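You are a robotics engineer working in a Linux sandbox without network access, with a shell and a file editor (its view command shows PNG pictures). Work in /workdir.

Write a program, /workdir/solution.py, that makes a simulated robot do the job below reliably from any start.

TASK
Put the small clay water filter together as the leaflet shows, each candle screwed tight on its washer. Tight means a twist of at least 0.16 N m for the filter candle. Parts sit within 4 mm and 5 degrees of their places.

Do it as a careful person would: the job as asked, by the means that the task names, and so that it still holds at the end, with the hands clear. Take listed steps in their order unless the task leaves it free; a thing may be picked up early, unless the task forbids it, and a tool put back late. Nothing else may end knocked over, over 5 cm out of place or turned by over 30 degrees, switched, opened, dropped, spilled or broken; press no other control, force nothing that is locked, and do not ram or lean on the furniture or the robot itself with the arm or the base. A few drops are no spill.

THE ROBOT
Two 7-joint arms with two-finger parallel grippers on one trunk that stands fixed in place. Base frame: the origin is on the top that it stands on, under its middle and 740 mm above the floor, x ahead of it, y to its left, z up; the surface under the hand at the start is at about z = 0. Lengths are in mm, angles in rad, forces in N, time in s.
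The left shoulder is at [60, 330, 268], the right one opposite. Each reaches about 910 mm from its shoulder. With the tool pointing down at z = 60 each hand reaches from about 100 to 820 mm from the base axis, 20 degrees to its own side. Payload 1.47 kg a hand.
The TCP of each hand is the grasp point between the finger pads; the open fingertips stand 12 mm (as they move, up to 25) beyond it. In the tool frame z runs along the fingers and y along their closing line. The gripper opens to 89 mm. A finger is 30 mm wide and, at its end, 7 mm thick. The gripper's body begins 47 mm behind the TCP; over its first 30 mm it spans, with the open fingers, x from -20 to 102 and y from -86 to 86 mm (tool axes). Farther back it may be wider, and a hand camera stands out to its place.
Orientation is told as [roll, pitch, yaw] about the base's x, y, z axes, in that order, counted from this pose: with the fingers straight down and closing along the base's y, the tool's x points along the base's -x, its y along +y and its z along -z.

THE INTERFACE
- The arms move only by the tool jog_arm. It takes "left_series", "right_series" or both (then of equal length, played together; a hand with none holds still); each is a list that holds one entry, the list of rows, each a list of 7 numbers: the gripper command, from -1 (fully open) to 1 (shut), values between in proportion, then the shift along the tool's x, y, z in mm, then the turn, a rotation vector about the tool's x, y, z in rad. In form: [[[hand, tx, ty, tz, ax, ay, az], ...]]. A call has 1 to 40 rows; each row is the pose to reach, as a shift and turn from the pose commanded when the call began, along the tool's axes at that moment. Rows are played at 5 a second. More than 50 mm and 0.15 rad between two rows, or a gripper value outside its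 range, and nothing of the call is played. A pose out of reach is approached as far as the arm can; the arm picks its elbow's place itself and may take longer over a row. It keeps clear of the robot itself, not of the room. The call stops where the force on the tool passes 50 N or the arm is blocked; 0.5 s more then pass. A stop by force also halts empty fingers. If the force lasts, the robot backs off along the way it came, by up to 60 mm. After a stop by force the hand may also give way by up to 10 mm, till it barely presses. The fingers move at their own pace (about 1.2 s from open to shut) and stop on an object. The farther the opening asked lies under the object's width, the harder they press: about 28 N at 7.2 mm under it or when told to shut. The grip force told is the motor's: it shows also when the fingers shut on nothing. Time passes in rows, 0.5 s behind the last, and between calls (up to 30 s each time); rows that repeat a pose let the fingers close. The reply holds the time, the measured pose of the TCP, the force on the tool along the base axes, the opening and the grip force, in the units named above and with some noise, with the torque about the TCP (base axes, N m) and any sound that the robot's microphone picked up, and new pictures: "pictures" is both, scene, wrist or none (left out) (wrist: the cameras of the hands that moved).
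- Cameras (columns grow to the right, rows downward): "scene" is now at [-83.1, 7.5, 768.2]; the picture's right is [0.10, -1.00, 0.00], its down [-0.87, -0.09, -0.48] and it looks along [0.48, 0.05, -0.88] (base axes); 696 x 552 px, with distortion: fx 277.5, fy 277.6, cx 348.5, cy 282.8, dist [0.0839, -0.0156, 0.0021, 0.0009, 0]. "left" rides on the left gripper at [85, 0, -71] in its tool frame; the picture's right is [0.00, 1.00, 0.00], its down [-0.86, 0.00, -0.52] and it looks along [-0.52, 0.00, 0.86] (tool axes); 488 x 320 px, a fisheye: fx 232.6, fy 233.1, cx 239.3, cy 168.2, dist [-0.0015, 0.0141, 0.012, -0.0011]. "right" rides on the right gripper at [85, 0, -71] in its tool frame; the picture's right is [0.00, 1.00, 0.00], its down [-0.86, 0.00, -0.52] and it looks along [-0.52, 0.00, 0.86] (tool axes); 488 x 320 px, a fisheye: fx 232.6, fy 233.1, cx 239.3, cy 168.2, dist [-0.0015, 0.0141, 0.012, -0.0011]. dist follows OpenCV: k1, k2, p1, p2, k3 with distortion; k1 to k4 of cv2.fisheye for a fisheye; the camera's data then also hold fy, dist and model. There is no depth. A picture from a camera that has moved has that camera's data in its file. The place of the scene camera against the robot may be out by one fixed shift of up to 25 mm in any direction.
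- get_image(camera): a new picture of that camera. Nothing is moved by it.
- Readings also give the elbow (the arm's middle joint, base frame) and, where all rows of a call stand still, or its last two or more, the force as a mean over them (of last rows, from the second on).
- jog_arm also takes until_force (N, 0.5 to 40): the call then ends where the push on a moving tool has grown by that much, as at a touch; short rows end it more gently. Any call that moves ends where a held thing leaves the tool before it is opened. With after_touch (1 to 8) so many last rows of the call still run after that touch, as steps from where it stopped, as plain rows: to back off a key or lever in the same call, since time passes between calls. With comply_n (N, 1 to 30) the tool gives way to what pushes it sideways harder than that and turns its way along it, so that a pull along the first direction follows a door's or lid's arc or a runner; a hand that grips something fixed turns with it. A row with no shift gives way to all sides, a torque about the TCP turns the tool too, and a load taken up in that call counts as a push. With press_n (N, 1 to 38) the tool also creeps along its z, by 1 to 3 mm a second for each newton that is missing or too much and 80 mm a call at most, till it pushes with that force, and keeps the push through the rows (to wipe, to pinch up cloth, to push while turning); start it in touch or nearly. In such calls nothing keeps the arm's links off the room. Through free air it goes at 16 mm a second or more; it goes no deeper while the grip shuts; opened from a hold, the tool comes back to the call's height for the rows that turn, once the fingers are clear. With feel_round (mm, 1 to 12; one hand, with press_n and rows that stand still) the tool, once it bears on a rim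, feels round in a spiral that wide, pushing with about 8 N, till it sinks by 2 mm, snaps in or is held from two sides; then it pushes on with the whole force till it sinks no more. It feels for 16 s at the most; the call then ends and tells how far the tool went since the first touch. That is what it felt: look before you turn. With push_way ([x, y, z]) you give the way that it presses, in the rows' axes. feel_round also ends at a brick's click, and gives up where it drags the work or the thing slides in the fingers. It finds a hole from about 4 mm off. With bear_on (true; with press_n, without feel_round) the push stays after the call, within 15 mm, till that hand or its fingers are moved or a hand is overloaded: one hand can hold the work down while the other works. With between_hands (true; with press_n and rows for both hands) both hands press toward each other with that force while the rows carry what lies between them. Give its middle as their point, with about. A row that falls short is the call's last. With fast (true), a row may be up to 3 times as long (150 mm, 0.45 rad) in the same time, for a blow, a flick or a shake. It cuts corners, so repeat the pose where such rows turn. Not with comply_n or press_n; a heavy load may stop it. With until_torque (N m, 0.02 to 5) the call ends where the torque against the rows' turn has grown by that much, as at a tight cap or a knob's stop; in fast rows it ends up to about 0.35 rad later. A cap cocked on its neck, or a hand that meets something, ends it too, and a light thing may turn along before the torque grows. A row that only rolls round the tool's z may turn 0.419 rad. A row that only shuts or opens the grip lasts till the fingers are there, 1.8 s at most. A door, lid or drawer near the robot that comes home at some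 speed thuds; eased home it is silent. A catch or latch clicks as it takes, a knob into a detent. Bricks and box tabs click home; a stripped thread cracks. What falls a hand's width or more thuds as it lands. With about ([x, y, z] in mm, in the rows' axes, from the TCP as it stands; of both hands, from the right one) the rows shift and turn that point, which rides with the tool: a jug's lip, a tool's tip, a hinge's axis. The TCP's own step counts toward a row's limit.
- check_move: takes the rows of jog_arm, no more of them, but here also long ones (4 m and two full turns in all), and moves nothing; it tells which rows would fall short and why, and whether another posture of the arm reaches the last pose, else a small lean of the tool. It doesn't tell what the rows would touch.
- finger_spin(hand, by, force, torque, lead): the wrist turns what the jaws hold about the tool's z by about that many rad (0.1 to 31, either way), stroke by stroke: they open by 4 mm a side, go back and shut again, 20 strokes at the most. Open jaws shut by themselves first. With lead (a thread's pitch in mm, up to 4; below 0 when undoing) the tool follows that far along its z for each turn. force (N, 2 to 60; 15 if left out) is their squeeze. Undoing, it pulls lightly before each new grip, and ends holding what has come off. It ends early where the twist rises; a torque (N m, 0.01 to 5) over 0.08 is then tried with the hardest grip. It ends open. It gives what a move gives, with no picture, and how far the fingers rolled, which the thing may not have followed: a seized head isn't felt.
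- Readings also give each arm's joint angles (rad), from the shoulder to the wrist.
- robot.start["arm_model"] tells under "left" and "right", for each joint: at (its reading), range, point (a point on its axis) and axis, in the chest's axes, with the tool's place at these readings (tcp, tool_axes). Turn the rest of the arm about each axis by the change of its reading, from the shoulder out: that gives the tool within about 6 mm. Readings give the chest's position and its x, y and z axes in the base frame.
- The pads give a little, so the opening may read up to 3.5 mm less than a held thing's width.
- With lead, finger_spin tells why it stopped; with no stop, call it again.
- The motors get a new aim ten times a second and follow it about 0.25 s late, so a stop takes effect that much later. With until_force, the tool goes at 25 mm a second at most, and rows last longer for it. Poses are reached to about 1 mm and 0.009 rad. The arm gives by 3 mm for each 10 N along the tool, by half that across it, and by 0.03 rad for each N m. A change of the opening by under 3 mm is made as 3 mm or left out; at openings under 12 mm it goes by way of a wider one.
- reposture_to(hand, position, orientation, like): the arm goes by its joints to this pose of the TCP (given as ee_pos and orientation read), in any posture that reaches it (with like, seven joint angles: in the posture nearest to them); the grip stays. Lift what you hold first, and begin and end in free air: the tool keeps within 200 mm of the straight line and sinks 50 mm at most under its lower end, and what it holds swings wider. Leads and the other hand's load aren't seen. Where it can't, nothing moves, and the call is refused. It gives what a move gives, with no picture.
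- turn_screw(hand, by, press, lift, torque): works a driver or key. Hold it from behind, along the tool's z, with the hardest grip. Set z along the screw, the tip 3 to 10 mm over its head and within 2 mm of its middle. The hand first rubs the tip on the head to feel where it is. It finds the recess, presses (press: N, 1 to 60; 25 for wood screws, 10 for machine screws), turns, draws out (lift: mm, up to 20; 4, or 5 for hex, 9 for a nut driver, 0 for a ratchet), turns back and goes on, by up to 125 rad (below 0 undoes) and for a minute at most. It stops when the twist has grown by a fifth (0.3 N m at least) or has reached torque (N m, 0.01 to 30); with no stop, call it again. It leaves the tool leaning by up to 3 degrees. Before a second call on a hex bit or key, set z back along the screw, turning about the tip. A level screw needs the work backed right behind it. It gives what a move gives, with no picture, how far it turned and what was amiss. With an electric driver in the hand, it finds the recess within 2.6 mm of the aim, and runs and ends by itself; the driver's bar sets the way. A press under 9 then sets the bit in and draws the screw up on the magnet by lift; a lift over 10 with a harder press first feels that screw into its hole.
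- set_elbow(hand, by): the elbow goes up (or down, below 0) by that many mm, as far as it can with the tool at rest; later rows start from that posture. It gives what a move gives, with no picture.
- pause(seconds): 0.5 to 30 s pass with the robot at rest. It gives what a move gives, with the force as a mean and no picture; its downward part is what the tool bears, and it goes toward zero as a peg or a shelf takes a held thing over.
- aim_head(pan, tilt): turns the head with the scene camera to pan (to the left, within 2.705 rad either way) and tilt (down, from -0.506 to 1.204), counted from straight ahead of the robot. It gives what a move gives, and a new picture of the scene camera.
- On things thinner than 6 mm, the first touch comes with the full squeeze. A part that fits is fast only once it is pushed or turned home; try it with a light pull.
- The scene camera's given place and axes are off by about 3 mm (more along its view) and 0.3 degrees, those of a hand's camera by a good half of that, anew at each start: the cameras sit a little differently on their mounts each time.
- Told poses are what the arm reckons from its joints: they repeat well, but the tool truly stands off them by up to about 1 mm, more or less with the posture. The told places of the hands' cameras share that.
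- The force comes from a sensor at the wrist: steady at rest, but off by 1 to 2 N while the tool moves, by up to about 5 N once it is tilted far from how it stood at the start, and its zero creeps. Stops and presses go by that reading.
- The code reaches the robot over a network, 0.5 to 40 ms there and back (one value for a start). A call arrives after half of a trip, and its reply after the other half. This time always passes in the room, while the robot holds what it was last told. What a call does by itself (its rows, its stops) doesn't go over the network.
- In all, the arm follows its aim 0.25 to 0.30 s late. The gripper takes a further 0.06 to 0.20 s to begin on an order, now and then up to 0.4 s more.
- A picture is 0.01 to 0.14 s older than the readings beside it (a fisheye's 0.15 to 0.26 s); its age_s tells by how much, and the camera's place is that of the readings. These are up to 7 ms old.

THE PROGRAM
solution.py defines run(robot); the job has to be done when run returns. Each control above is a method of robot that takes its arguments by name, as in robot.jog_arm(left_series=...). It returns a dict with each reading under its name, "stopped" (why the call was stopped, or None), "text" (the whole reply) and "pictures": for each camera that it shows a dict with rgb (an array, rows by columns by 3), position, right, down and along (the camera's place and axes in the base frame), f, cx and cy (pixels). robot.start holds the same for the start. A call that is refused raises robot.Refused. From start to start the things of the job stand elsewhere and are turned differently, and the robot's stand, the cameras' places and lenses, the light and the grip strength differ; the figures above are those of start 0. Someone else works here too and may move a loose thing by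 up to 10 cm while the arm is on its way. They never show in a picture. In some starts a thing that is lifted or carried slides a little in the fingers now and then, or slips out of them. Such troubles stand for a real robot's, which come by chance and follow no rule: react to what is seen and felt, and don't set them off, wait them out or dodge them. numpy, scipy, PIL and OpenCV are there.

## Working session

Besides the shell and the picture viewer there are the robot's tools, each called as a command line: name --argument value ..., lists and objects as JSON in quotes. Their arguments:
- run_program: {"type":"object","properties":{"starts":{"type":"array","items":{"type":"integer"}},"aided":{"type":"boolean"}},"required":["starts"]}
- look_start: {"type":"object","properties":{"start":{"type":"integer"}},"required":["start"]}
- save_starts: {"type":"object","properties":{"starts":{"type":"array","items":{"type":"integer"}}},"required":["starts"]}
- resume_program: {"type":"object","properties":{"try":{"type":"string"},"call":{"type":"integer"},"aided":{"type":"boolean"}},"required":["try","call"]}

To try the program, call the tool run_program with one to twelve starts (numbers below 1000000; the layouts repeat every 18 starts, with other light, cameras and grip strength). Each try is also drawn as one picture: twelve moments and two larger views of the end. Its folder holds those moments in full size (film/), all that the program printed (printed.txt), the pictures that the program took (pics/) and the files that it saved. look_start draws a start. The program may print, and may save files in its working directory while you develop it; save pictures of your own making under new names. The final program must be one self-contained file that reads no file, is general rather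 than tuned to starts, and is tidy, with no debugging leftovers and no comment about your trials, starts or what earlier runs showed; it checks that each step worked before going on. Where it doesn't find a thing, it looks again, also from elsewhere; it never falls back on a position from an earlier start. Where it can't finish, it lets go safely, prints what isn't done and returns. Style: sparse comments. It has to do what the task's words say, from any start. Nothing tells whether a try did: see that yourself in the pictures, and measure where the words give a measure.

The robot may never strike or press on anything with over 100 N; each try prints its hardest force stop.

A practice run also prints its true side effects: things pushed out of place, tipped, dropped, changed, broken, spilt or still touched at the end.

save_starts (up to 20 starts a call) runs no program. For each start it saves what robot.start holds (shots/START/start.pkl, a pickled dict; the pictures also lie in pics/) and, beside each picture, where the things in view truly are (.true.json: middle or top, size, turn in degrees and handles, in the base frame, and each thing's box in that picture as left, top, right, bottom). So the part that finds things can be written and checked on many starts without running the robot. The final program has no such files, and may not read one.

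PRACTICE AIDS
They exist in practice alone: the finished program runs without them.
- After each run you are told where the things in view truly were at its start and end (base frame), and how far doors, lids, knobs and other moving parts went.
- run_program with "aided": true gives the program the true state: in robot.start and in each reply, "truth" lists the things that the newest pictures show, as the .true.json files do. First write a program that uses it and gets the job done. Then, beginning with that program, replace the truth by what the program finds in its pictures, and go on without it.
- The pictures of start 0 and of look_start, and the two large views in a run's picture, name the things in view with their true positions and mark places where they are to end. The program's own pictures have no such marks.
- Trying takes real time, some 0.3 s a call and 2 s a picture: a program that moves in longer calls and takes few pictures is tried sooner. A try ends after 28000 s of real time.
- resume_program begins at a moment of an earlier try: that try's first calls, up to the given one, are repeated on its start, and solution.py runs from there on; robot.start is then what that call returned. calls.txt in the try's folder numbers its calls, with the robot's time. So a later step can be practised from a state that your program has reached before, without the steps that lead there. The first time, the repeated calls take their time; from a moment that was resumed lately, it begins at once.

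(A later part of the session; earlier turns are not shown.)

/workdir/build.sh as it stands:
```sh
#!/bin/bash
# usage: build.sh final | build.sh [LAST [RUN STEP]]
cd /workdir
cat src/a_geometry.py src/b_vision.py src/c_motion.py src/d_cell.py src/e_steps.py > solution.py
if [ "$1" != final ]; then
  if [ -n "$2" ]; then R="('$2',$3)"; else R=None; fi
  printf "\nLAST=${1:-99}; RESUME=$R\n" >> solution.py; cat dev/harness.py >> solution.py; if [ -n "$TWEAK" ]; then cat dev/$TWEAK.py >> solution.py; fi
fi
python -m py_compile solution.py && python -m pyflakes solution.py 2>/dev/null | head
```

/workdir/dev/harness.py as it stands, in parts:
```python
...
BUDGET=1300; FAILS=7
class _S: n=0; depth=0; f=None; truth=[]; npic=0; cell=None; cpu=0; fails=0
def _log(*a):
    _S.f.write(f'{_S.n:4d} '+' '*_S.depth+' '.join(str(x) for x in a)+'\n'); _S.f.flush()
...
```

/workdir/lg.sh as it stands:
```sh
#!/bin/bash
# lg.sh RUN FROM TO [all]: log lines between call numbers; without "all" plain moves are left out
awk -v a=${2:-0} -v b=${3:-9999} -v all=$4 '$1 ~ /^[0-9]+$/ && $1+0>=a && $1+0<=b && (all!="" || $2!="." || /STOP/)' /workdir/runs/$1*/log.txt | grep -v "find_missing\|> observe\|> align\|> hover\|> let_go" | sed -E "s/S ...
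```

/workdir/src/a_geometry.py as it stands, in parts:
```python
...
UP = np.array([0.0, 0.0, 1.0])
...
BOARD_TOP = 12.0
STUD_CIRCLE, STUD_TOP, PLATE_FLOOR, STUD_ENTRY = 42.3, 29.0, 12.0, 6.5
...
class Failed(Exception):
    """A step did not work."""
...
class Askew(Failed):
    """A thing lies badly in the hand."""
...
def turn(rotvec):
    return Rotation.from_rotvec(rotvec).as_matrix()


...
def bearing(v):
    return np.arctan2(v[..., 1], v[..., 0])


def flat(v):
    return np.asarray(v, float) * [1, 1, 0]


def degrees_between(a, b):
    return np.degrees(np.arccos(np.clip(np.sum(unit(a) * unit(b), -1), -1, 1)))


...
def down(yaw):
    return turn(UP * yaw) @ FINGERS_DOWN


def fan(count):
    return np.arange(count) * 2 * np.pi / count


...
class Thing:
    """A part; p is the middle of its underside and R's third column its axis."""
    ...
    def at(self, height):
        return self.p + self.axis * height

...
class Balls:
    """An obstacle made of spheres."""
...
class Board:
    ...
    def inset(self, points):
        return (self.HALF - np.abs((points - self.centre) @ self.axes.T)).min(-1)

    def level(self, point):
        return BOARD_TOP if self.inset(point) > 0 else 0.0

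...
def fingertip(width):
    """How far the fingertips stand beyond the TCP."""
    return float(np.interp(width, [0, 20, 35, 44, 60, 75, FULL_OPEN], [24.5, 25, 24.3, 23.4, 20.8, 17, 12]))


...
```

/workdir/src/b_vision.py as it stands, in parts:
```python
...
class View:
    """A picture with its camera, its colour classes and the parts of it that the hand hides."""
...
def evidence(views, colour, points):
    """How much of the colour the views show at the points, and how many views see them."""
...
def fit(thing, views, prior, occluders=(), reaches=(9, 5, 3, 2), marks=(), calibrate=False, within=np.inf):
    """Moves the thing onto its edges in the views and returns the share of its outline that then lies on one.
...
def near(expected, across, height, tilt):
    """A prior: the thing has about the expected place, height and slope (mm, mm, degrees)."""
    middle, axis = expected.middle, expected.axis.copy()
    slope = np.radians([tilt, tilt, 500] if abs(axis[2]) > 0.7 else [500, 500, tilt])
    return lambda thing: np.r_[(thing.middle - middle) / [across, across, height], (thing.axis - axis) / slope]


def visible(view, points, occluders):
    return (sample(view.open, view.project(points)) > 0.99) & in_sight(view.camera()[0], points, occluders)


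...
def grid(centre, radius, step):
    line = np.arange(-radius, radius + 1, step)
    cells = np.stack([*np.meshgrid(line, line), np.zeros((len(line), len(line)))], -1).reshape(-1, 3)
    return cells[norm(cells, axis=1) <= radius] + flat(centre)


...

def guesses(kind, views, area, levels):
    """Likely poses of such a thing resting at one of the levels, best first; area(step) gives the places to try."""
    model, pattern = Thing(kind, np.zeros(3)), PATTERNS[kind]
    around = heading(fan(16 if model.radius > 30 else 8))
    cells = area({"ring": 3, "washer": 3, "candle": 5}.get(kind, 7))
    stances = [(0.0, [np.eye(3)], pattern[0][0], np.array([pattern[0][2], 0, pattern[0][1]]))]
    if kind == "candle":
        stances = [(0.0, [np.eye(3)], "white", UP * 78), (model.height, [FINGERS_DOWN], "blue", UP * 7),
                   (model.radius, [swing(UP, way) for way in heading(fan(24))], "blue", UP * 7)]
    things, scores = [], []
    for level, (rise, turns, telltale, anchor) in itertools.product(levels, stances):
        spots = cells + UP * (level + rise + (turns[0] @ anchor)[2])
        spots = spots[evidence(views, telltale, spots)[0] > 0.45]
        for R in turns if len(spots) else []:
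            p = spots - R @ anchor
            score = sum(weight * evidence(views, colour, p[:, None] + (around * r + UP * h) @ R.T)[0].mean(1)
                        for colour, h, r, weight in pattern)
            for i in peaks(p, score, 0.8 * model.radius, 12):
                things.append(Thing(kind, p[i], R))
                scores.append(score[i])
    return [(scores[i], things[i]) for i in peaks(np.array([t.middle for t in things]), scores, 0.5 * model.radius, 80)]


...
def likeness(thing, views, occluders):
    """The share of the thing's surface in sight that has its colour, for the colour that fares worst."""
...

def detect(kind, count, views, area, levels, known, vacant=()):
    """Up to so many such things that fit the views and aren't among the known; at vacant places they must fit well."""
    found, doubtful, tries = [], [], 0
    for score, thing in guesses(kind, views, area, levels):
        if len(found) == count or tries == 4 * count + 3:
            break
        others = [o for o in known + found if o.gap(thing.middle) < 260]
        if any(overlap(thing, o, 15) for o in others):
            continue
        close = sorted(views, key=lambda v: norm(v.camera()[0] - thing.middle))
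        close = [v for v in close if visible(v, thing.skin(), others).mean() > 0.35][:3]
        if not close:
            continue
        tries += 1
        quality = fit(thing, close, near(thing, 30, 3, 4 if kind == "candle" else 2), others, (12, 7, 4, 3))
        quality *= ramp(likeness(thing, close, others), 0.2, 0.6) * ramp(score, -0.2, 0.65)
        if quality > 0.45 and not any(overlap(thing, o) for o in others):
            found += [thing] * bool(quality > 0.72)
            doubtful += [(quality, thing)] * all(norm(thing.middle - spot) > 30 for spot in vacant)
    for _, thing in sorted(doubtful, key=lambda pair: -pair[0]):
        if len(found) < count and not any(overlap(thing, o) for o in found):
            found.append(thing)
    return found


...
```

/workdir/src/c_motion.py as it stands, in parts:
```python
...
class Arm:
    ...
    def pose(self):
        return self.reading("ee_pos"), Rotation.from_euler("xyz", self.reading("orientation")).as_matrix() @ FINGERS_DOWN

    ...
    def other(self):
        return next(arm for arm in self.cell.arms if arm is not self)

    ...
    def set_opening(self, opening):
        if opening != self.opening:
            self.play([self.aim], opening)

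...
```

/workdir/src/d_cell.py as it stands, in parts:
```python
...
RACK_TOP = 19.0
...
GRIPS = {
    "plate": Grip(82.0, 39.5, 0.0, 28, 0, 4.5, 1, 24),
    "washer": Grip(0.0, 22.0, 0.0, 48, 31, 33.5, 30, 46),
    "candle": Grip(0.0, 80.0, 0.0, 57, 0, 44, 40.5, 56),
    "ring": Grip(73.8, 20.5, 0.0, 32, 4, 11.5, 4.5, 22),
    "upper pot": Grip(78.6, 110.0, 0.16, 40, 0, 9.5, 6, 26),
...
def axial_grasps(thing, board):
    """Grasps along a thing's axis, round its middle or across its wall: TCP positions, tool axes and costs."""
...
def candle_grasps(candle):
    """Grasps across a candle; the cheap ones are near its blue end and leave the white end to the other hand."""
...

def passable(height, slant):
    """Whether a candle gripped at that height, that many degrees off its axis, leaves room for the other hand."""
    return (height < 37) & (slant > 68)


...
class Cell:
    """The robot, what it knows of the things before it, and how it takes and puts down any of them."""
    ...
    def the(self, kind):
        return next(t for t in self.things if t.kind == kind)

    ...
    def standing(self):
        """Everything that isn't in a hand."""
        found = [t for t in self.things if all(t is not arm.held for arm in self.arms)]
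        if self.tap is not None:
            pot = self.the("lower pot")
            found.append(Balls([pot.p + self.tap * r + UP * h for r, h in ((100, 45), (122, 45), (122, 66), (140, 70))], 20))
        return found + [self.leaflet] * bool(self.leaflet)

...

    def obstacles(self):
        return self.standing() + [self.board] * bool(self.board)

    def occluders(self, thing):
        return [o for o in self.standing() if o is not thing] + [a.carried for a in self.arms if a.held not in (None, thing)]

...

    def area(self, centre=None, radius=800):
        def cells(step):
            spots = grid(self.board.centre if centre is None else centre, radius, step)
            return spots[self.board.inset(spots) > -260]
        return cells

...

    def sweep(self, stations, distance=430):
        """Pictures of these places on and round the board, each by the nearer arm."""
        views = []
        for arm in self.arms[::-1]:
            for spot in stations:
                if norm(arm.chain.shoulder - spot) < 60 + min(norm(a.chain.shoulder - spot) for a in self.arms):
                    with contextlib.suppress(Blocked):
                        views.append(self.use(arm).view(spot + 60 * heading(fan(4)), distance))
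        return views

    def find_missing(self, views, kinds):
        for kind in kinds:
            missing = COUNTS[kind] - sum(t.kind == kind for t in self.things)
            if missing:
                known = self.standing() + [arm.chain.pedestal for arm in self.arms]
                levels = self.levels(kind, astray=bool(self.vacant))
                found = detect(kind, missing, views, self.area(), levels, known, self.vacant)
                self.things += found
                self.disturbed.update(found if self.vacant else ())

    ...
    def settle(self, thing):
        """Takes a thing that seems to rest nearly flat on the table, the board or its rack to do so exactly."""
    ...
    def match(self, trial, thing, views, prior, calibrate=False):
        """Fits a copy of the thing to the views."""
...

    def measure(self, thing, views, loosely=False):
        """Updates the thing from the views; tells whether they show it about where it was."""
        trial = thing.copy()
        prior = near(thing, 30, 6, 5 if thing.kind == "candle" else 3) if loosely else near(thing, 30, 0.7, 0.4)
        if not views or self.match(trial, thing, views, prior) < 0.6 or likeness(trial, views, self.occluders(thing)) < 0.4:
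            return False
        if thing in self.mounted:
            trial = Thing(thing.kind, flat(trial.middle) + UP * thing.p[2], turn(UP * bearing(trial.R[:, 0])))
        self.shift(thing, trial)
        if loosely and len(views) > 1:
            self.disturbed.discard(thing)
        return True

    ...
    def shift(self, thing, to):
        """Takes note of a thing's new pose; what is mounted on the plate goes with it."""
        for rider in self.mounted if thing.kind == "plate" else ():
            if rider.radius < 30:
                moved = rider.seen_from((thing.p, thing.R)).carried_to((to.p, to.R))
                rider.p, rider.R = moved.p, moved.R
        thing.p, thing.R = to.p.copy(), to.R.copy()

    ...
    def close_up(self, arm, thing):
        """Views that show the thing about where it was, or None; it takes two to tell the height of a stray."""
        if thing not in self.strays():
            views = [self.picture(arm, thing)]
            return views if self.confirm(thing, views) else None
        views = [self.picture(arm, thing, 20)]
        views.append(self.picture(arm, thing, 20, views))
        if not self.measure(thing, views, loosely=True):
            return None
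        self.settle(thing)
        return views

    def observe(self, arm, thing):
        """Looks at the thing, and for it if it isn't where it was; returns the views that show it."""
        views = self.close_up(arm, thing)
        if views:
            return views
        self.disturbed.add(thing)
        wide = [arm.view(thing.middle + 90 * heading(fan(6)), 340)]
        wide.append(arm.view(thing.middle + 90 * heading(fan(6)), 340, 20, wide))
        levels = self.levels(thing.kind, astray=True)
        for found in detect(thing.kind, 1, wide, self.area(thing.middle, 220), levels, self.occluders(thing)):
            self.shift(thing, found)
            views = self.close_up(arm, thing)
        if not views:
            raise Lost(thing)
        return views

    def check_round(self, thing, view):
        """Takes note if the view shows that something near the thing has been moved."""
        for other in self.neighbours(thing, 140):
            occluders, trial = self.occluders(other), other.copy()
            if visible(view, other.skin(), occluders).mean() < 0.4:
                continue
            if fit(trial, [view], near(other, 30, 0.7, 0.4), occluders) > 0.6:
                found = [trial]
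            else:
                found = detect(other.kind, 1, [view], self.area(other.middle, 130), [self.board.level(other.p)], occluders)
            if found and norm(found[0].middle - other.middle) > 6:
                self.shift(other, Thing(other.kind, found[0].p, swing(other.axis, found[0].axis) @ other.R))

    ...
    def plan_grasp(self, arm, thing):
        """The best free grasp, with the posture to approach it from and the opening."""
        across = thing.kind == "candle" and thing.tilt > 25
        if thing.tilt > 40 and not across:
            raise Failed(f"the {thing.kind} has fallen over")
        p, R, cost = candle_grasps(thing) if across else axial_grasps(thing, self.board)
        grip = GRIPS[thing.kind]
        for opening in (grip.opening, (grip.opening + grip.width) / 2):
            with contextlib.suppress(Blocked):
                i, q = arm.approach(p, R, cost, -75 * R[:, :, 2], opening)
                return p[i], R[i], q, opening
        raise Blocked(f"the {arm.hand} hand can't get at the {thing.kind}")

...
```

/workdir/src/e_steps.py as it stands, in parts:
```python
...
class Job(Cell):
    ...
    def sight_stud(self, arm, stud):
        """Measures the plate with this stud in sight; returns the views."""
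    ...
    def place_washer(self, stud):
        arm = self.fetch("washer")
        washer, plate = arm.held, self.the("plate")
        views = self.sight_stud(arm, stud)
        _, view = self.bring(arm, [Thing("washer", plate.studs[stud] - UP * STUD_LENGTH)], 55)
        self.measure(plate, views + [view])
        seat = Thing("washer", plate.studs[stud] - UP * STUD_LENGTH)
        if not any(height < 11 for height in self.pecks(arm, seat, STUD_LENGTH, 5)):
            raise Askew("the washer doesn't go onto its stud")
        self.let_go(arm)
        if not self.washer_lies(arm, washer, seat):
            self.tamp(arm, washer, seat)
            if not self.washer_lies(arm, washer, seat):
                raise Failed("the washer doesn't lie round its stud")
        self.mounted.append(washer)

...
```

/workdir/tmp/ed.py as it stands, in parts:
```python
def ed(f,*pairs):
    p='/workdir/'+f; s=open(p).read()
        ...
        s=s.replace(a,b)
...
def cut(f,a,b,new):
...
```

```bash
cd /workdir; for s in 314 302 122 307 313; do echo == $s; grep -n '####\| ! place\|> search' runs/047_start$s/log.txt | cut -c1-110 | head -24; done
```

```text
== 314
1:   0 #### step 0 call 0 cpu 0
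40:  56 #### step 1 call 56 cpu 14
42:  56 #### step 2 call 56 cpu 14
77:  85 #### step 3 call 85 cpu 17
93:  96  #### FORCED drop washer
97:  99 ! place_washer Failed the washer slipped out of the hand
144: 148 #### step 4 call 148 cpu 25
167: 166  #### FORCED washer over plate
176: 171 ! place_washer Failed the washer slipped out of the hand
200: 196 ! place_washer Lost the washer isn't where it was
202: 196  > search <washer [453.8 212.9 161.5] tilt 0.6>
253: 255 ! place_washer Failed the washer won't stay put
283: 276 ! place_washer Failed the washer won't stay put
313: 297 ! place_washer Failed the washer won't stay put
343: 318 ! place_washer Failed the washer won't stay put
373: 339 ! place_washer Failed the washer won't stay put
403: 360 ! place_washer Failed the washer won't stay put
433: 381 ! place_washer Failed the washer won't stay put
471: 416 ! place_washer Failed the grasp missed the washer
507: 444 ! place_washer Failed the washer won't stay put
537: 465 ! place_washer Failed the washer won't stay put
540: 466 #### end cpu 73
== 302
1:   0 #### step 0 call 0 cpu 1
39:  53 #### step 1 call 53 cpu 14
68:  72 #### step 2 call 72 cpu 17
104: 102 #### step 3 call 102 cpu 21
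120: 113  #### FORCED drop washer
124: 116 ! place_washer Failed the washer slipped out of the hand
178: 174 #### step 4 call 174 cpu 30
201: 192  #### FORCED washer over plate
210: 197 ! place_washer Failed the washer slipped out of the hand
225: 218  > search <washer [423.9 145.4 168.7] tilt 0.7>
297: 340 ! place_washer Failed the grasp missed the washer
400: 419 ! place_washer Failed the washer doesn't lie round its stud
424: 443 ! place_washer Failed the hand met something on its way to the washer
443: 458 ! place_washer Failed the hand met something on its way to the washer
465: 475 ! place_washer Failed the washer slipped out of the hand
485: 491 ! place_washer Failed the hand met something on its way to the washer
504: 506 ! place_washer Failed the hand met something on its way to the washer
526: 523 ! place_washer Failed the washer slipped out of the hand
546: 539 ! place_washer Failed the hand met something on its way to the washer
565: 554 ! place_washer Failed the hand met something on its way to the washer
584: 569 ! place_washer Failed the hand met something on its way to the washer
587: 570 #### end cpu 80
== 122
1:   0 #### step 0 call 0 cpu 1
41:  57 #### step 1 call 57 cpu 14
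70:  76 #### step 2 call 76 cpu 17
106: 106 #### step 3 call 106 cpu 21
122: 117  #### FORCED drop washer
126: 120 ! place_washer Failed the washer slipped out of the hand
179: 177 #### step 4 call 177 cpu 31
202: 195  #### FORCED washer over plate
211: 200 ! place_washer Failed the washer slipped out of the hand
223: 215  > search <washer [452.5 209.4 163. ] tilt 0.0>
264: 288 ! place_washer Lost the washer isn't where it was
266: 288  > search <washer [471.4 224.3 165.6] tilt 0.8>
302: 360  > search <washer [472.  224.8 165.5] tilt 0.8>
333: 412 ! place_washer Lost the washer isn't where it was
335: 412  > search <washer [590.5 351.1 167.6] tilt 2.0>
371: 484  > search <washer [472.1 224.8 165.2] tilt 0.6>
411: 556 ! place_washer Lost the washer isn't where it was
413: 556  > search <washer [471.9 224.6 165.2] tilt 0.8>
449: 628  > search <washer [471.9 224.5 165.6] tilt 0.9>
489: 700 ! place_washer Lost the washer isn't where it was
491: 700  > search <washer [471.8 224.6 165.4] tilt 0.9>
527: 772  > search <washer [472.1 224.7 165.3] tilt 0.7>
567: 844 ! place_washer Lost the washer isn't where it was
569: 844  > search <washer [472.5 224.5 165.3] tilt 0.7>
== 307
1:   0 #### step 0 call 0 cpu 0
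44:  60 #### step 1 call 60 cpu 13
46:  60 #### step 2 call 60 cpu 13
82:  90 #### step 3 call 90 cpu 17
99: 102  #### FORCED drop washer
103: 105 ! place_washer Failed the washer slipped out of the hand
130: 135 ! place_washer Failed the grasp missed the washer
169: 170 #### step 4 call 170 cpu 26
192: 188  #### FORCED washer over plate
201: 193 ! place_washer Failed the washer slipped out of the hand
216: 214  > search <washer [400.3 114.3 168. ] tilt 0.2>
282: 331 ! place_washer Lost the washer isn't where it was
284: 331  > search <washer [ 98.9 165.8 163.5] tilt 0.3>
317: 396  > search <washer [401.2 114.8 170.2] tilt 0.7>
354: 461 ! place_washer Lost the washer isn't where it was
356: 461  > search <washer [400.9 114.8 169.8] tilt 0.8>
390: 527  > search <washer [401.1 114.1 170.3] tilt 0.7>
427: 592 ! place_washer Lost the washer isn't where it was
429: 592  > search <washer [401.3 114.6 170.5] tilt 0.9>
462: 657  > search <washer [401.3 114.6 170.2] tilt 0.7>
499: 722 ! place_washer Lost the washer isn't where it was
501: 722  > search <washer [401.1 114.6 170.2] tilt 0.7>
534: 787  > search <washer [401.1 114.5 170. ] tilt 0.7>
571: 852 ! place_washer Lost the washer isn't where it was
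== 313
1:   0 #### step 0 call 0 cpu 0
45:  61 #### step 1 call 61 cpu 13
47:  61 #### step 2 call 61 cpu 13
83:  91 #### step 3 call 91 cpu 17
100: 103  #### FORCED drop washer
104: 106 ! place_washer Failed the washer slipped out of the hand
156: 157 #### step 4 call 157 cpu 24
179: 175  #### FORCED washer over plate
188: 180 ! place_washer Failed the washer slipped out of the hand
237: 224 ! place_washer Failed the washer doesn't lie round its stud
282: 259 #### step 5 call 259 cpu 33
321: 288 #### step 6 call 288 cpu 37
403: 368 #### step 7 call 368 cpu 41
420: 380  #### FORCED drop candle
521: 483 #### step 8 call 483 cpu 54
609: 570 #### step 9 call 570 cpu 58
635: 593 #### step 10 call 593 cpu 63
638: 593   #### FORCED shallow ring
677: 627 #### step 11 call 627 cpu 66
717: 658 #### step 12 call 658 cpu 69
734: 670  #### FORCED drop lid
785: 710 #### end cpu 76
```

```bash
cd /workdir && ./lg.sh 047_start314 166 276 | grep -v "approach" | head -50; echo; ./lg.sh 047_start122 195 290 | grep -v approach | head -20; cat tmp/raw.py
```

```text
 166 = check_load q0.66/0.66 v40 mid [0.4 0.7 19.9] axis [-0.2 0.7 -57.3] err[1.4 -1.1 0.5] tt0 ty105.0
 166 #### FORCED washer over plate
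 169 = measure True q0.96 [v39,v40] <plate [455.2 169.5 164.] tilt 0.0> err[1.2 -0.5 0.] tt0 ty124.0 yaw -25.5 [1]
 171 . jog r t236 [451.4 211.3 188.6] w 30.9 g 0.1 F [-0.2 0.4 0.7] Mz -0.01 q7 -0.87 force': 1.5} STOP 19
 171 ! lower Failed the washer slipped out of the hand
 171 ! place_washer Failed the washer slipped out of the hand
 171 > recover the washer slipped out of the hand 1
 180 = measure True q0.61 [v41,v42] <washer [452.8 212.5 173.2] tilt 1.3> err[-0.2 0.5 -0.8] tt39 ty104.0
 180 > place_washer 1
 180 > pick L <washer [452.8 212.5 173.2] tilt 1.3>
 184 = measure False q0.51 [v43] <washer [452.8 212.5 173.2] tilt 1.3> err[-0.2 0.5 -0.8] tt39 ty104.0
 184 = measure False q0.00 [v43] <washer [452.8 212.5 173.2] tilt 1.3> err[-0.2 0.5 -0.8] tt39 ty104.0
 196 = measure False q0.53 [v46,v47] <washer [453.8 212.9 161.5] tilt 0.6> err[0.8 0.9 -12.5] tt39 ty104.0
 196 ! observe Lost the washer isn't where it was
 196 ! pick Lost the washer isn't where it was
 196 ! place_washer Lost the washer isn't where it was
 196 > recover the washer isn't where it was 2
 196 > search <washer [453.8 212.9 161.5] tilt 0.6>
 196 > hunt [washer]
 222 = measure True q0.63 [v54,v55] <washer [453. 211.9 172.6] tilt 1.6> err[0. -0.1 -1.4] tt39 ty104.0
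 222 > place_washer 1
 222 > pick L <washer [453. 211.9 172.6] tilt 1.6>
 225 = measure False q0.52 [v56] <washer [453. 211.9 172.6] tilt 1.6> err[0. -0.1 -1.4] tt39 ty104.0
 225 = measure False q0.56 [v56] <washer [453. 211.9 172.6] tilt 1.6> err[0. -0.1 -1.4] tt39 ty104.0
 237 = measure True q0.60 [v59,v60] <washer [453. 212.1 173.4] tilt 0.6> err[-0. 0.1 -0.6] tt39 ty104.0
 240 = measure False q0.57 [v59,v60,v61] <washer [453. 212.1 173.4] tilt 0.6> err[-0. 0.1 -0.6] tt39 ty104.0
 240 = measure False q0.56 [v59,v60,v61] <washer [453. 212.1 173.4] tilt 0.6> err[-0. 0.1 -0.6] tt39 ty104.0
 243 = measure False q0.57 [v62] <washer [453. 212.1 173.4] tilt 0.6> err[-0. 0.1 -0.6] tt39 ty104.0
 243 = measure True q0.61 [v62] <washer [453. 211.8 167.2] tilt 0.8> err[0. -0.2 -6.8] tt39 ty104.0
 246 = measure False q0.47 [v62,v63] <washer [453. 211.8 167.2] tilt 0.8> err[0. -0.2 -6.8] tt39 ty104.0
 246 = measure False q0.56 [v62,v63] <washer [453. 211.8 167.2] tilt 0.8> err[0. -0.2 -6.8] tt39 ty104.0
 249 = measure False q0.59 [v64] <washer [453. 211.8 167.2] tilt 0.8> err[0. -0.2 -6.8] tt39 ty104.0
 249 = measure True q0.69 [v64] <washer [453.4 212. 164.1] tilt 0.9> err[0.4 -0. -9.9] tt39 ty104.0
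 252 = measure False q0.45 [v64,v65] <washer [453.4 212. 164.1] tilt 0.9> err[0.4 -0. -9.9] tt39 ty104.0
 252 = measure False q0.52 [v64,v65] <washer [453.4 212. 164.1] tilt 0.9> err[0.4 -0. -9.9] tt39 ty104.0
 255 = measure True q0.62 [v66] <washer [452.9 211.7 164.] tilt 0.9> err[-0.1 -0.3 -10.] tt39 ty104.0
 255 ! pick Failed the washer won't stay put
 255 ! place_washer Failed the washer won't stay put
 255 > recover the washer won't stay put 3
 255 > place_washer 1
 255 > pick L <washer [452.9 211.7 164.] tilt 0.9>
 258 = measure True q0.65 [v67] <washer [452.7 212. 164.] tilt 0.9> err[-0.3 0. -10.] tt39 ty104.0
 261 = measure False q0.48 [v67,v68] <washer [452.7 212. 164.] tilt 0.9> err[-0.3 0. -10.] tt39 ty104.0
 261 = measure False q0.51 [v67,v68] <washer [452.7 212. 164.] tilt 0.9> err[-0.3 0. -10.] tt39 ty104.0
 264 = measure True q0.65 [v69] <washer [453.4 211.9 164.] tilt 0.9> err[0.4 -0.1 -10.] tt39 ty104.0
 267 = measure False q0.45 [v69,v70] <washer [453.4 211.9 164.] tilt 0.9> err[0.4 -0.1 -10.] tt39 ty104.0
 267 = measure False q0.53 [v69,v70] <washer [453.4 211.9 164.] tilt 0.9> err[0.4 -0.1 -10.] tt39 ty104.0
 270 = measure True q0.67 [v71] <washer [453. 212.1 164.] tilt 0.9> err[-0. 0.1 -10.] tt39 ty104.0
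 273 = measure False q0.46 [v71,v72] <washer [453. 212.1 164.] tilt 0.9> err[-0. 0.1 -10.] tt39 ty104.0
 273 = measure False q0.53 [v71,v72] <washer [453. 212.1 164.] tilt 0.9> err[-0. 0.1 -10.] tt39 ty104.0

 195 = check_load q0.82/0.82 v45 mid [0.4 -0.1 20.] axis [1.4 1.8 -57.3] err[-0.2 -1. -1.2] tt3 ty120.0
 195 #### FORCED washer over plate
 198 = measure True q0.87 [v44,v45] <plate [454.8 167.2 164.] tilt 0.0> err[-0.2 -1.8 0.] tt0 ty123.0 yaw -27.0 [0, 1, 2]
 200 . jog r t281 [452.5 210.4 185.] w 31.3 g 0.0 F [-0.2 0. 0.5] Mz 0.01 q7 1.99 force': 1.5} STOP 22
 200 ! lower Failed the washer slipped out of the hand
 200 ! place_washer Failed the washer slipped out of the hand
 200 > recover the washer slipped out of the hand 1
 209 = measure False q0.17 [v46,v47] <washer [452.5 209.4 163.] tilt 0.0> err[-10.5 -7.6 -15.] tt90 ty120.0
 215 ! observe Lost the washer isn't where it was
 215 > search <washer [452.5 209.4 163.] tilt 0.0>
 215 > hunt [washer]
 275 > place_washer 1
 275 > pick L <washer [471.4 224.3 165.6] tilt 0.8>
 282 = measure False q0.17 [v68,v69] <washer [471.4 224.3 165.6] tilt 0.8> err[8.4 7.3 -12.4] tt90 ty120.0
 288 ! observe Lost the washer isn't where it was
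 288 ! pick Lost the washer isn't where it was
 288 ! place_washer Lost the washer isn't where it was
 288 > recover the washer isn't where it was 2
 288 > search <washer [471.4 224.3 165.6] tilt 0.8>
 288 > hunt [washer]
import sys,pickle,cv2,numpy as np
sys.path.insert(0,'/workdir/tmp')
from lib import sheet
ims=[cv2.resize(pickle.load(open(f'/workdir/runs/{sys.argv[1]}/v{int(n):03d}.pkl','rb'))['pic']['rgb'][...,::-1],None,fx=float(sys.argv[2]),fy=float(sys.argv[2])) for n in sys.argv[4:]]
sheet(ims,int(sys.argv[3]))
```

```bash
cd /workdir && cat > tmp/e48.py <<'E'
import sys; sys.path.insert(0,'/workdir/tmp')
from ed import *
A='src/a_geometry.py'; B='src/b_vision.py'; C='src/c_motion.py'; D='src/d_cell.py'; S='src/e_steps.py'
ed(B,
'''def visible(view, points, occluders):
''','''def roughly_at(expected, height, tilt):
    """A looser prior: the slope of a candle, or of a thing that leans, is less sure."""
    return near(expected, 30, height, tilt + (2 if expected.kind == "candle" else expected.tilt / 5))


def visible(view, points, occluders):
''',
'''def guesses(kind, views, area, levels):
    """Likely poses of such a thing resting at one of the levels, best first; area(step) gives the places to try."""
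''','''def guesses(kind, views, sites, slopes):
    """Likely poses of such a thing resting on one of the sites (a grid for each level), best first."""
''',
'''    cells = area({"ring": 3, "washer": 3, "candle": 5}.get(kind, 7))
    stances = [(0.0, [np.eye(3)], pattern[0][0], np.array([pattern[0][2], 0, pattern[0][1]]))]
''','''    stances = [(model.radius * np.sin(slope), turn(fan(12 if slope else 1)[:, None] * UP) @ turn([slope, 0, 0]),
                pattern[0][0], np.array([pattern[0][2], 0, pattern[0][1]])) for slope in slopes]
''',
'''    for level, (rise, turns, telltale, anchor) in itertools.product(levels, stances):
        spots = cells + UP * (level + rise + (turns[0] @ anchor)[2])
        spots = spots[evidence(views, telltale, spots)[0] > 0.45]
        for R in turns if len(spots) else []:
            p = spots - R @ anchor
''','''    for cells, (rise, turns, telltale, anchor) in itertools.product(sites, stances):
        spots = cells + UP * (rise + (turns[0] @ anchor)[2])
        spots = spots[evidence(views, telltale, spots)[0] > 0.45]
        for R in turns if len(spots) else []:
            p = spots - R @ anchor
''',
'''def detect(kind, count, views, area, levels, known, vacant=()):
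''','''def detect(kind, count, views, sites, known, vacant=(), slopes=(0.0,)):
''',
'''guesses(kind, views, area, levels):
        if len(found)''','''guesses(kind, views, sites, slopes):
        if len(found)''',
'''near(thing, 30, 3, 4 if kind == "candle" else 2), others''','''roughly_at(thing, 3, 2), others''')
cut(D,'''    def area(self, centre''','''    def sweep(''','''    def sites(self, kind, centre, radius, astray=True):
        """Grids of the points, within the radius of the centre, that such a thing may rest on."""
        cells = grid(centre, radius, {"ring": 3, "washer": 3, "candle": 5}.get(kind, 7))
        cells = cells[self.board.inset(cells) > -260]
        levels = {RACK_TOP - 2 if kind in ("washer", "ring") else BOARD_TOP}
        if astray or kind == "candle":
            levels |= {0.0, BOARD_TOP}
        sites = [cells + UP * level for level in levels]
        if astray and self.mounted:
            plate = self.the("plate")
            sites.append(cells[norm(flat(cells - plate.p), axis=1) < plate.radius + 15] + UP * plate.at(PLATE_FLOOR)[2])
        return sites

''')
ed(D,
'''                levels = self.levels(kind, astray=bool(self.vacant))
                found = detect(kind, missing, views, self.area(), levels, known, self.vacant)
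''','''                sites = self.sites(kind, self.board.centre, 800, astray=bool(self.vacant))
                found = detect(kind, missing, views, sites, known, self.vacant)
''',
'''    def measure(self, thing, views, loosely=False):
''','''    def measure(self, thing, views, loosely=False, least=0.6):
''',
'''        prior = near(thing, 30, 6, 5 if thing.kind == "candle" else 3) if loosely else near(thing, 30, 0.7, 0.4)
        if not views or self.match(trial, thing, views, prior) < 0.6 or''','''        prior = roughly_at(thing, 6, 3) if loosely else near(thing, 30, 0.7, 0.4)
        if not views or self.match(trial, thing, views, prior) < least or''',
'''        if not self.measure(thing, views, loosely=True):
            return None
        self.settle(thing)
''','''        if not self.measure(thing, views, loosely=True, least=0.75):
            sites = self.sites(thing.kind, thing.middle, 40 + thing.radius)
            slopes = np.radians([0, 22, 45, 68, 90] if thing.kind == "washer" else [0, 10, 20, 30])
            for found in detect(thing.kind, 1, views, sites, self.occluders(thing), (), slopes):
                self.shift(thing, found)
            if not self.measure(thing, views, loosely=True):
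                return None
        self.settle(thing)
''',
'''        levels = self.levels(thing.kind, astray=True)
        for found in detect(thing.kind, 1, wide, self.area(thing.middle, 220), levels, self.occluders(thing)):
''','''        for found in detect(thing.kind, 1, wide, self.sites(thing.kind, thing.middle, 220), self.occluders(thing)):
''',
'''self.area(other.middle, 130), [self.board.level(other.p)], occluders)''','''[grid(other.middle, 130, 7) + UP * self.board.level(other.p)], occluders)''',
'''    def obstacles(self):
        return self.standing() + [self.board] * bool(self.board)
''','''    def obstacles(self):
        studs = [Balls([top - UP * d for top in t.studs for d in (4, 11)], 6) for t in self.mounted if t.kind == "plate"]
        return self.standing() + studs + [self.board] * bool(self.board)
''',
'''def passable(height, slant):
''','''def leaning_grasps(washer):
    """Grasps across the level diameter of a washer that leans."""
    flip, lean, aside = np.transpose(list(itertools.product((0, np.pi), (0, 0.25, -0.25, 0.5, -0.5), (0, 5, -5, 10, -10))))
    R = down((bearing(washer.axis) + flip)[:, None]) @ turn(lean[:, None] * [0, 1, 0])
    p = washer.middle + aside[:, None] * R[:, :, 0] - (fingertip(GRIPS["washer"].width) - 5) * R[:, :, 2]
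    return p, R, 4 * np.abs(lean) + np.abs(aside) / 4


def passable(height, slant):
''',
'''        across = thing.kind == "candle" and thing.tilt > 25
        if thing.tilt > 40 and not across:
            raise Failed(f"the {thing.kind} has fallen over")
        p, R, cost = candle_grasps(thing) if across else axial_grasps(thing, self.board)
''','''        if thing.tilt > 25 and thing.kind in ("candle", "washer"):
            p, R, cost = candle_grasps(thing) if thing.kind == "candle" else leaning_grasps(thing)
        elif thing.tilt < 40:
            p, R, cost = axial_grasps(thing, self.board)
        else:
            raise Failed(f"the {thing.kind} has fallen over")
''')
ed(S,
'''        washer, plate = arm.held, self.the("plate")
        views = self.sight_stud(arm, stud)
''','''        washer, plate = arm.held, self.the("plate")
        if degrees_between(arm.load.axis, -UP) > 25:
            raise Askew("the washer is tilted in the fingers")
        views = self.sight_stud(arm, stud)
''')
E
python tmp/e48.py && grep -n "self.area\|self.levels" src/*; cat > dev/t2.py <<'E'

FAILS=14; BUDGET=900
_done=set()
def _once(k):
    if k in _done: return False
    _done.add(k); _log('#### FORCED',k); return True
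def _drop(arm):
    o=arm.opening; arm.set_opening(GRIPS[arm.held.kind].release); arm.set_opening(o)
_bring=Cell.bring
def _b(s,arm,seats,*a,**k):
    r=_bring(s,arm,seats,*a,**k)
    if seats[0].p[2]>100 and _S.step in (3,4,5) and _once(f'washer over plate {_S.step}'):
        g=np.random.default_rng(int(abs(arm.pose[0].sum())*1000)); arm.shift(np.r_[g.normal(0,6,2),g.uniform(-15,20)]); _drop(arm)
    return r
Cell.bring=_b
E
TWEAK=t2 ./build.sh 5; cat > tmp/t_lean.py <<'E'
import sys,pickle,numpy as np,types,time
src=''.join(open(f'/workdir/src/{n}.py').read() for n in 'a_geometry b_vision c_motion d_cell e_steps'.split())
exec(src)
np.set_printoptions(precision=1,suppress=True)
def load(run,n):
    d=pickle.load(open(f'/workdir/runs/{run}/v{n:03d}.pkl','rb'))
    arm=types.SimpleNamespace(pose=d['pose'],eye=d['eye'][0],eye_axes=d['eye'][1],width=d['width'],mount=d['mount'])
    return View(d['pic'],arm),d
for run,ns in (('047_start314',(41,42)),('047_start314',(54,55)),('047_start122',(46,47)),('047_start122',(68,69))):
    (a,d),(b,_)=load(run,ns[0]),load(run,ns[1])
    things=[Thing(*t) for t in d['things']]; plate=next(t for t in things if t.kind=='plate')
    w=min([t for t in things if t.kind=='washer'],key=lambda t:norm(t.p[:2]-[455,212]))
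    occ=[t for t in things if t is not w]
    t0=time.time()
    sites=[grid(w.middle,58,3)+UP*l for l in (0,12,17,161)]
    f=detect('washer',1,[a,b],sites,occ,(),np.radians([0,22,45,68,90]))
    for x in f: print(x.middle,x.tilt,fit(x,[a,b],roughly_at(x,6,3),occ,(16,9,5,3,2)),x.middle,x.tilt,likeness(x,[a,b],occ))
    print(run,len(f),time.time()-t0,[(t['centre'],t['tilt']) for t in d['truth'] if 'washer' in t['name']])
E
python tmp/t_lean.py
```

```text
[453.  212.5 173.7] 39.39790663219325 0.8835616438356164 [453.  212.5 173.6] 39.51232245318059 0.9921012248909412
047_start314 1 0.33475494384765625 [([620.0, -242.0, 21.0], 0), ([453.0, 212.0, 174.0], 39), ([493.0, 152.0, 163.0], 0)]
[453.3 211.9 172.9] 37.95446786907921 0.8670886075949367 [453.3 211.9 172.9] 38.556290701466374 0.991993911036794
047_start314 1 0.38869786262512207 [([620.0, -242.0, 21.0], 0), ([453.0, 212.0, 174.0], 39), ([493.0, 152.0, 163.0], 0)]
[463.  217.3 178.1] 90.87533687962942 0.8309859154929577 [463.  217.3 177.9] 90.96620351704485 0.9561624804171388
047_start122 1 0.286729097366333 [([620.0, -242.0, 21.0], 0), ([463.0, 217.0, 178.0], 90), ([492.0, 149.0, 163.0], 0)]
[463.4 217.  178.4] 90.26379539272662 0.9347826086956522 [463.4 217.  178.3] 90.11318821350812 0.9727912710510188
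047_start122 1 0.3808708190917969 [([620.0, -242.0, 21.0], 0), ([463.0, 217.0, 178.0], 90), ([492.0, 149.0, 163.0], 0)]
```

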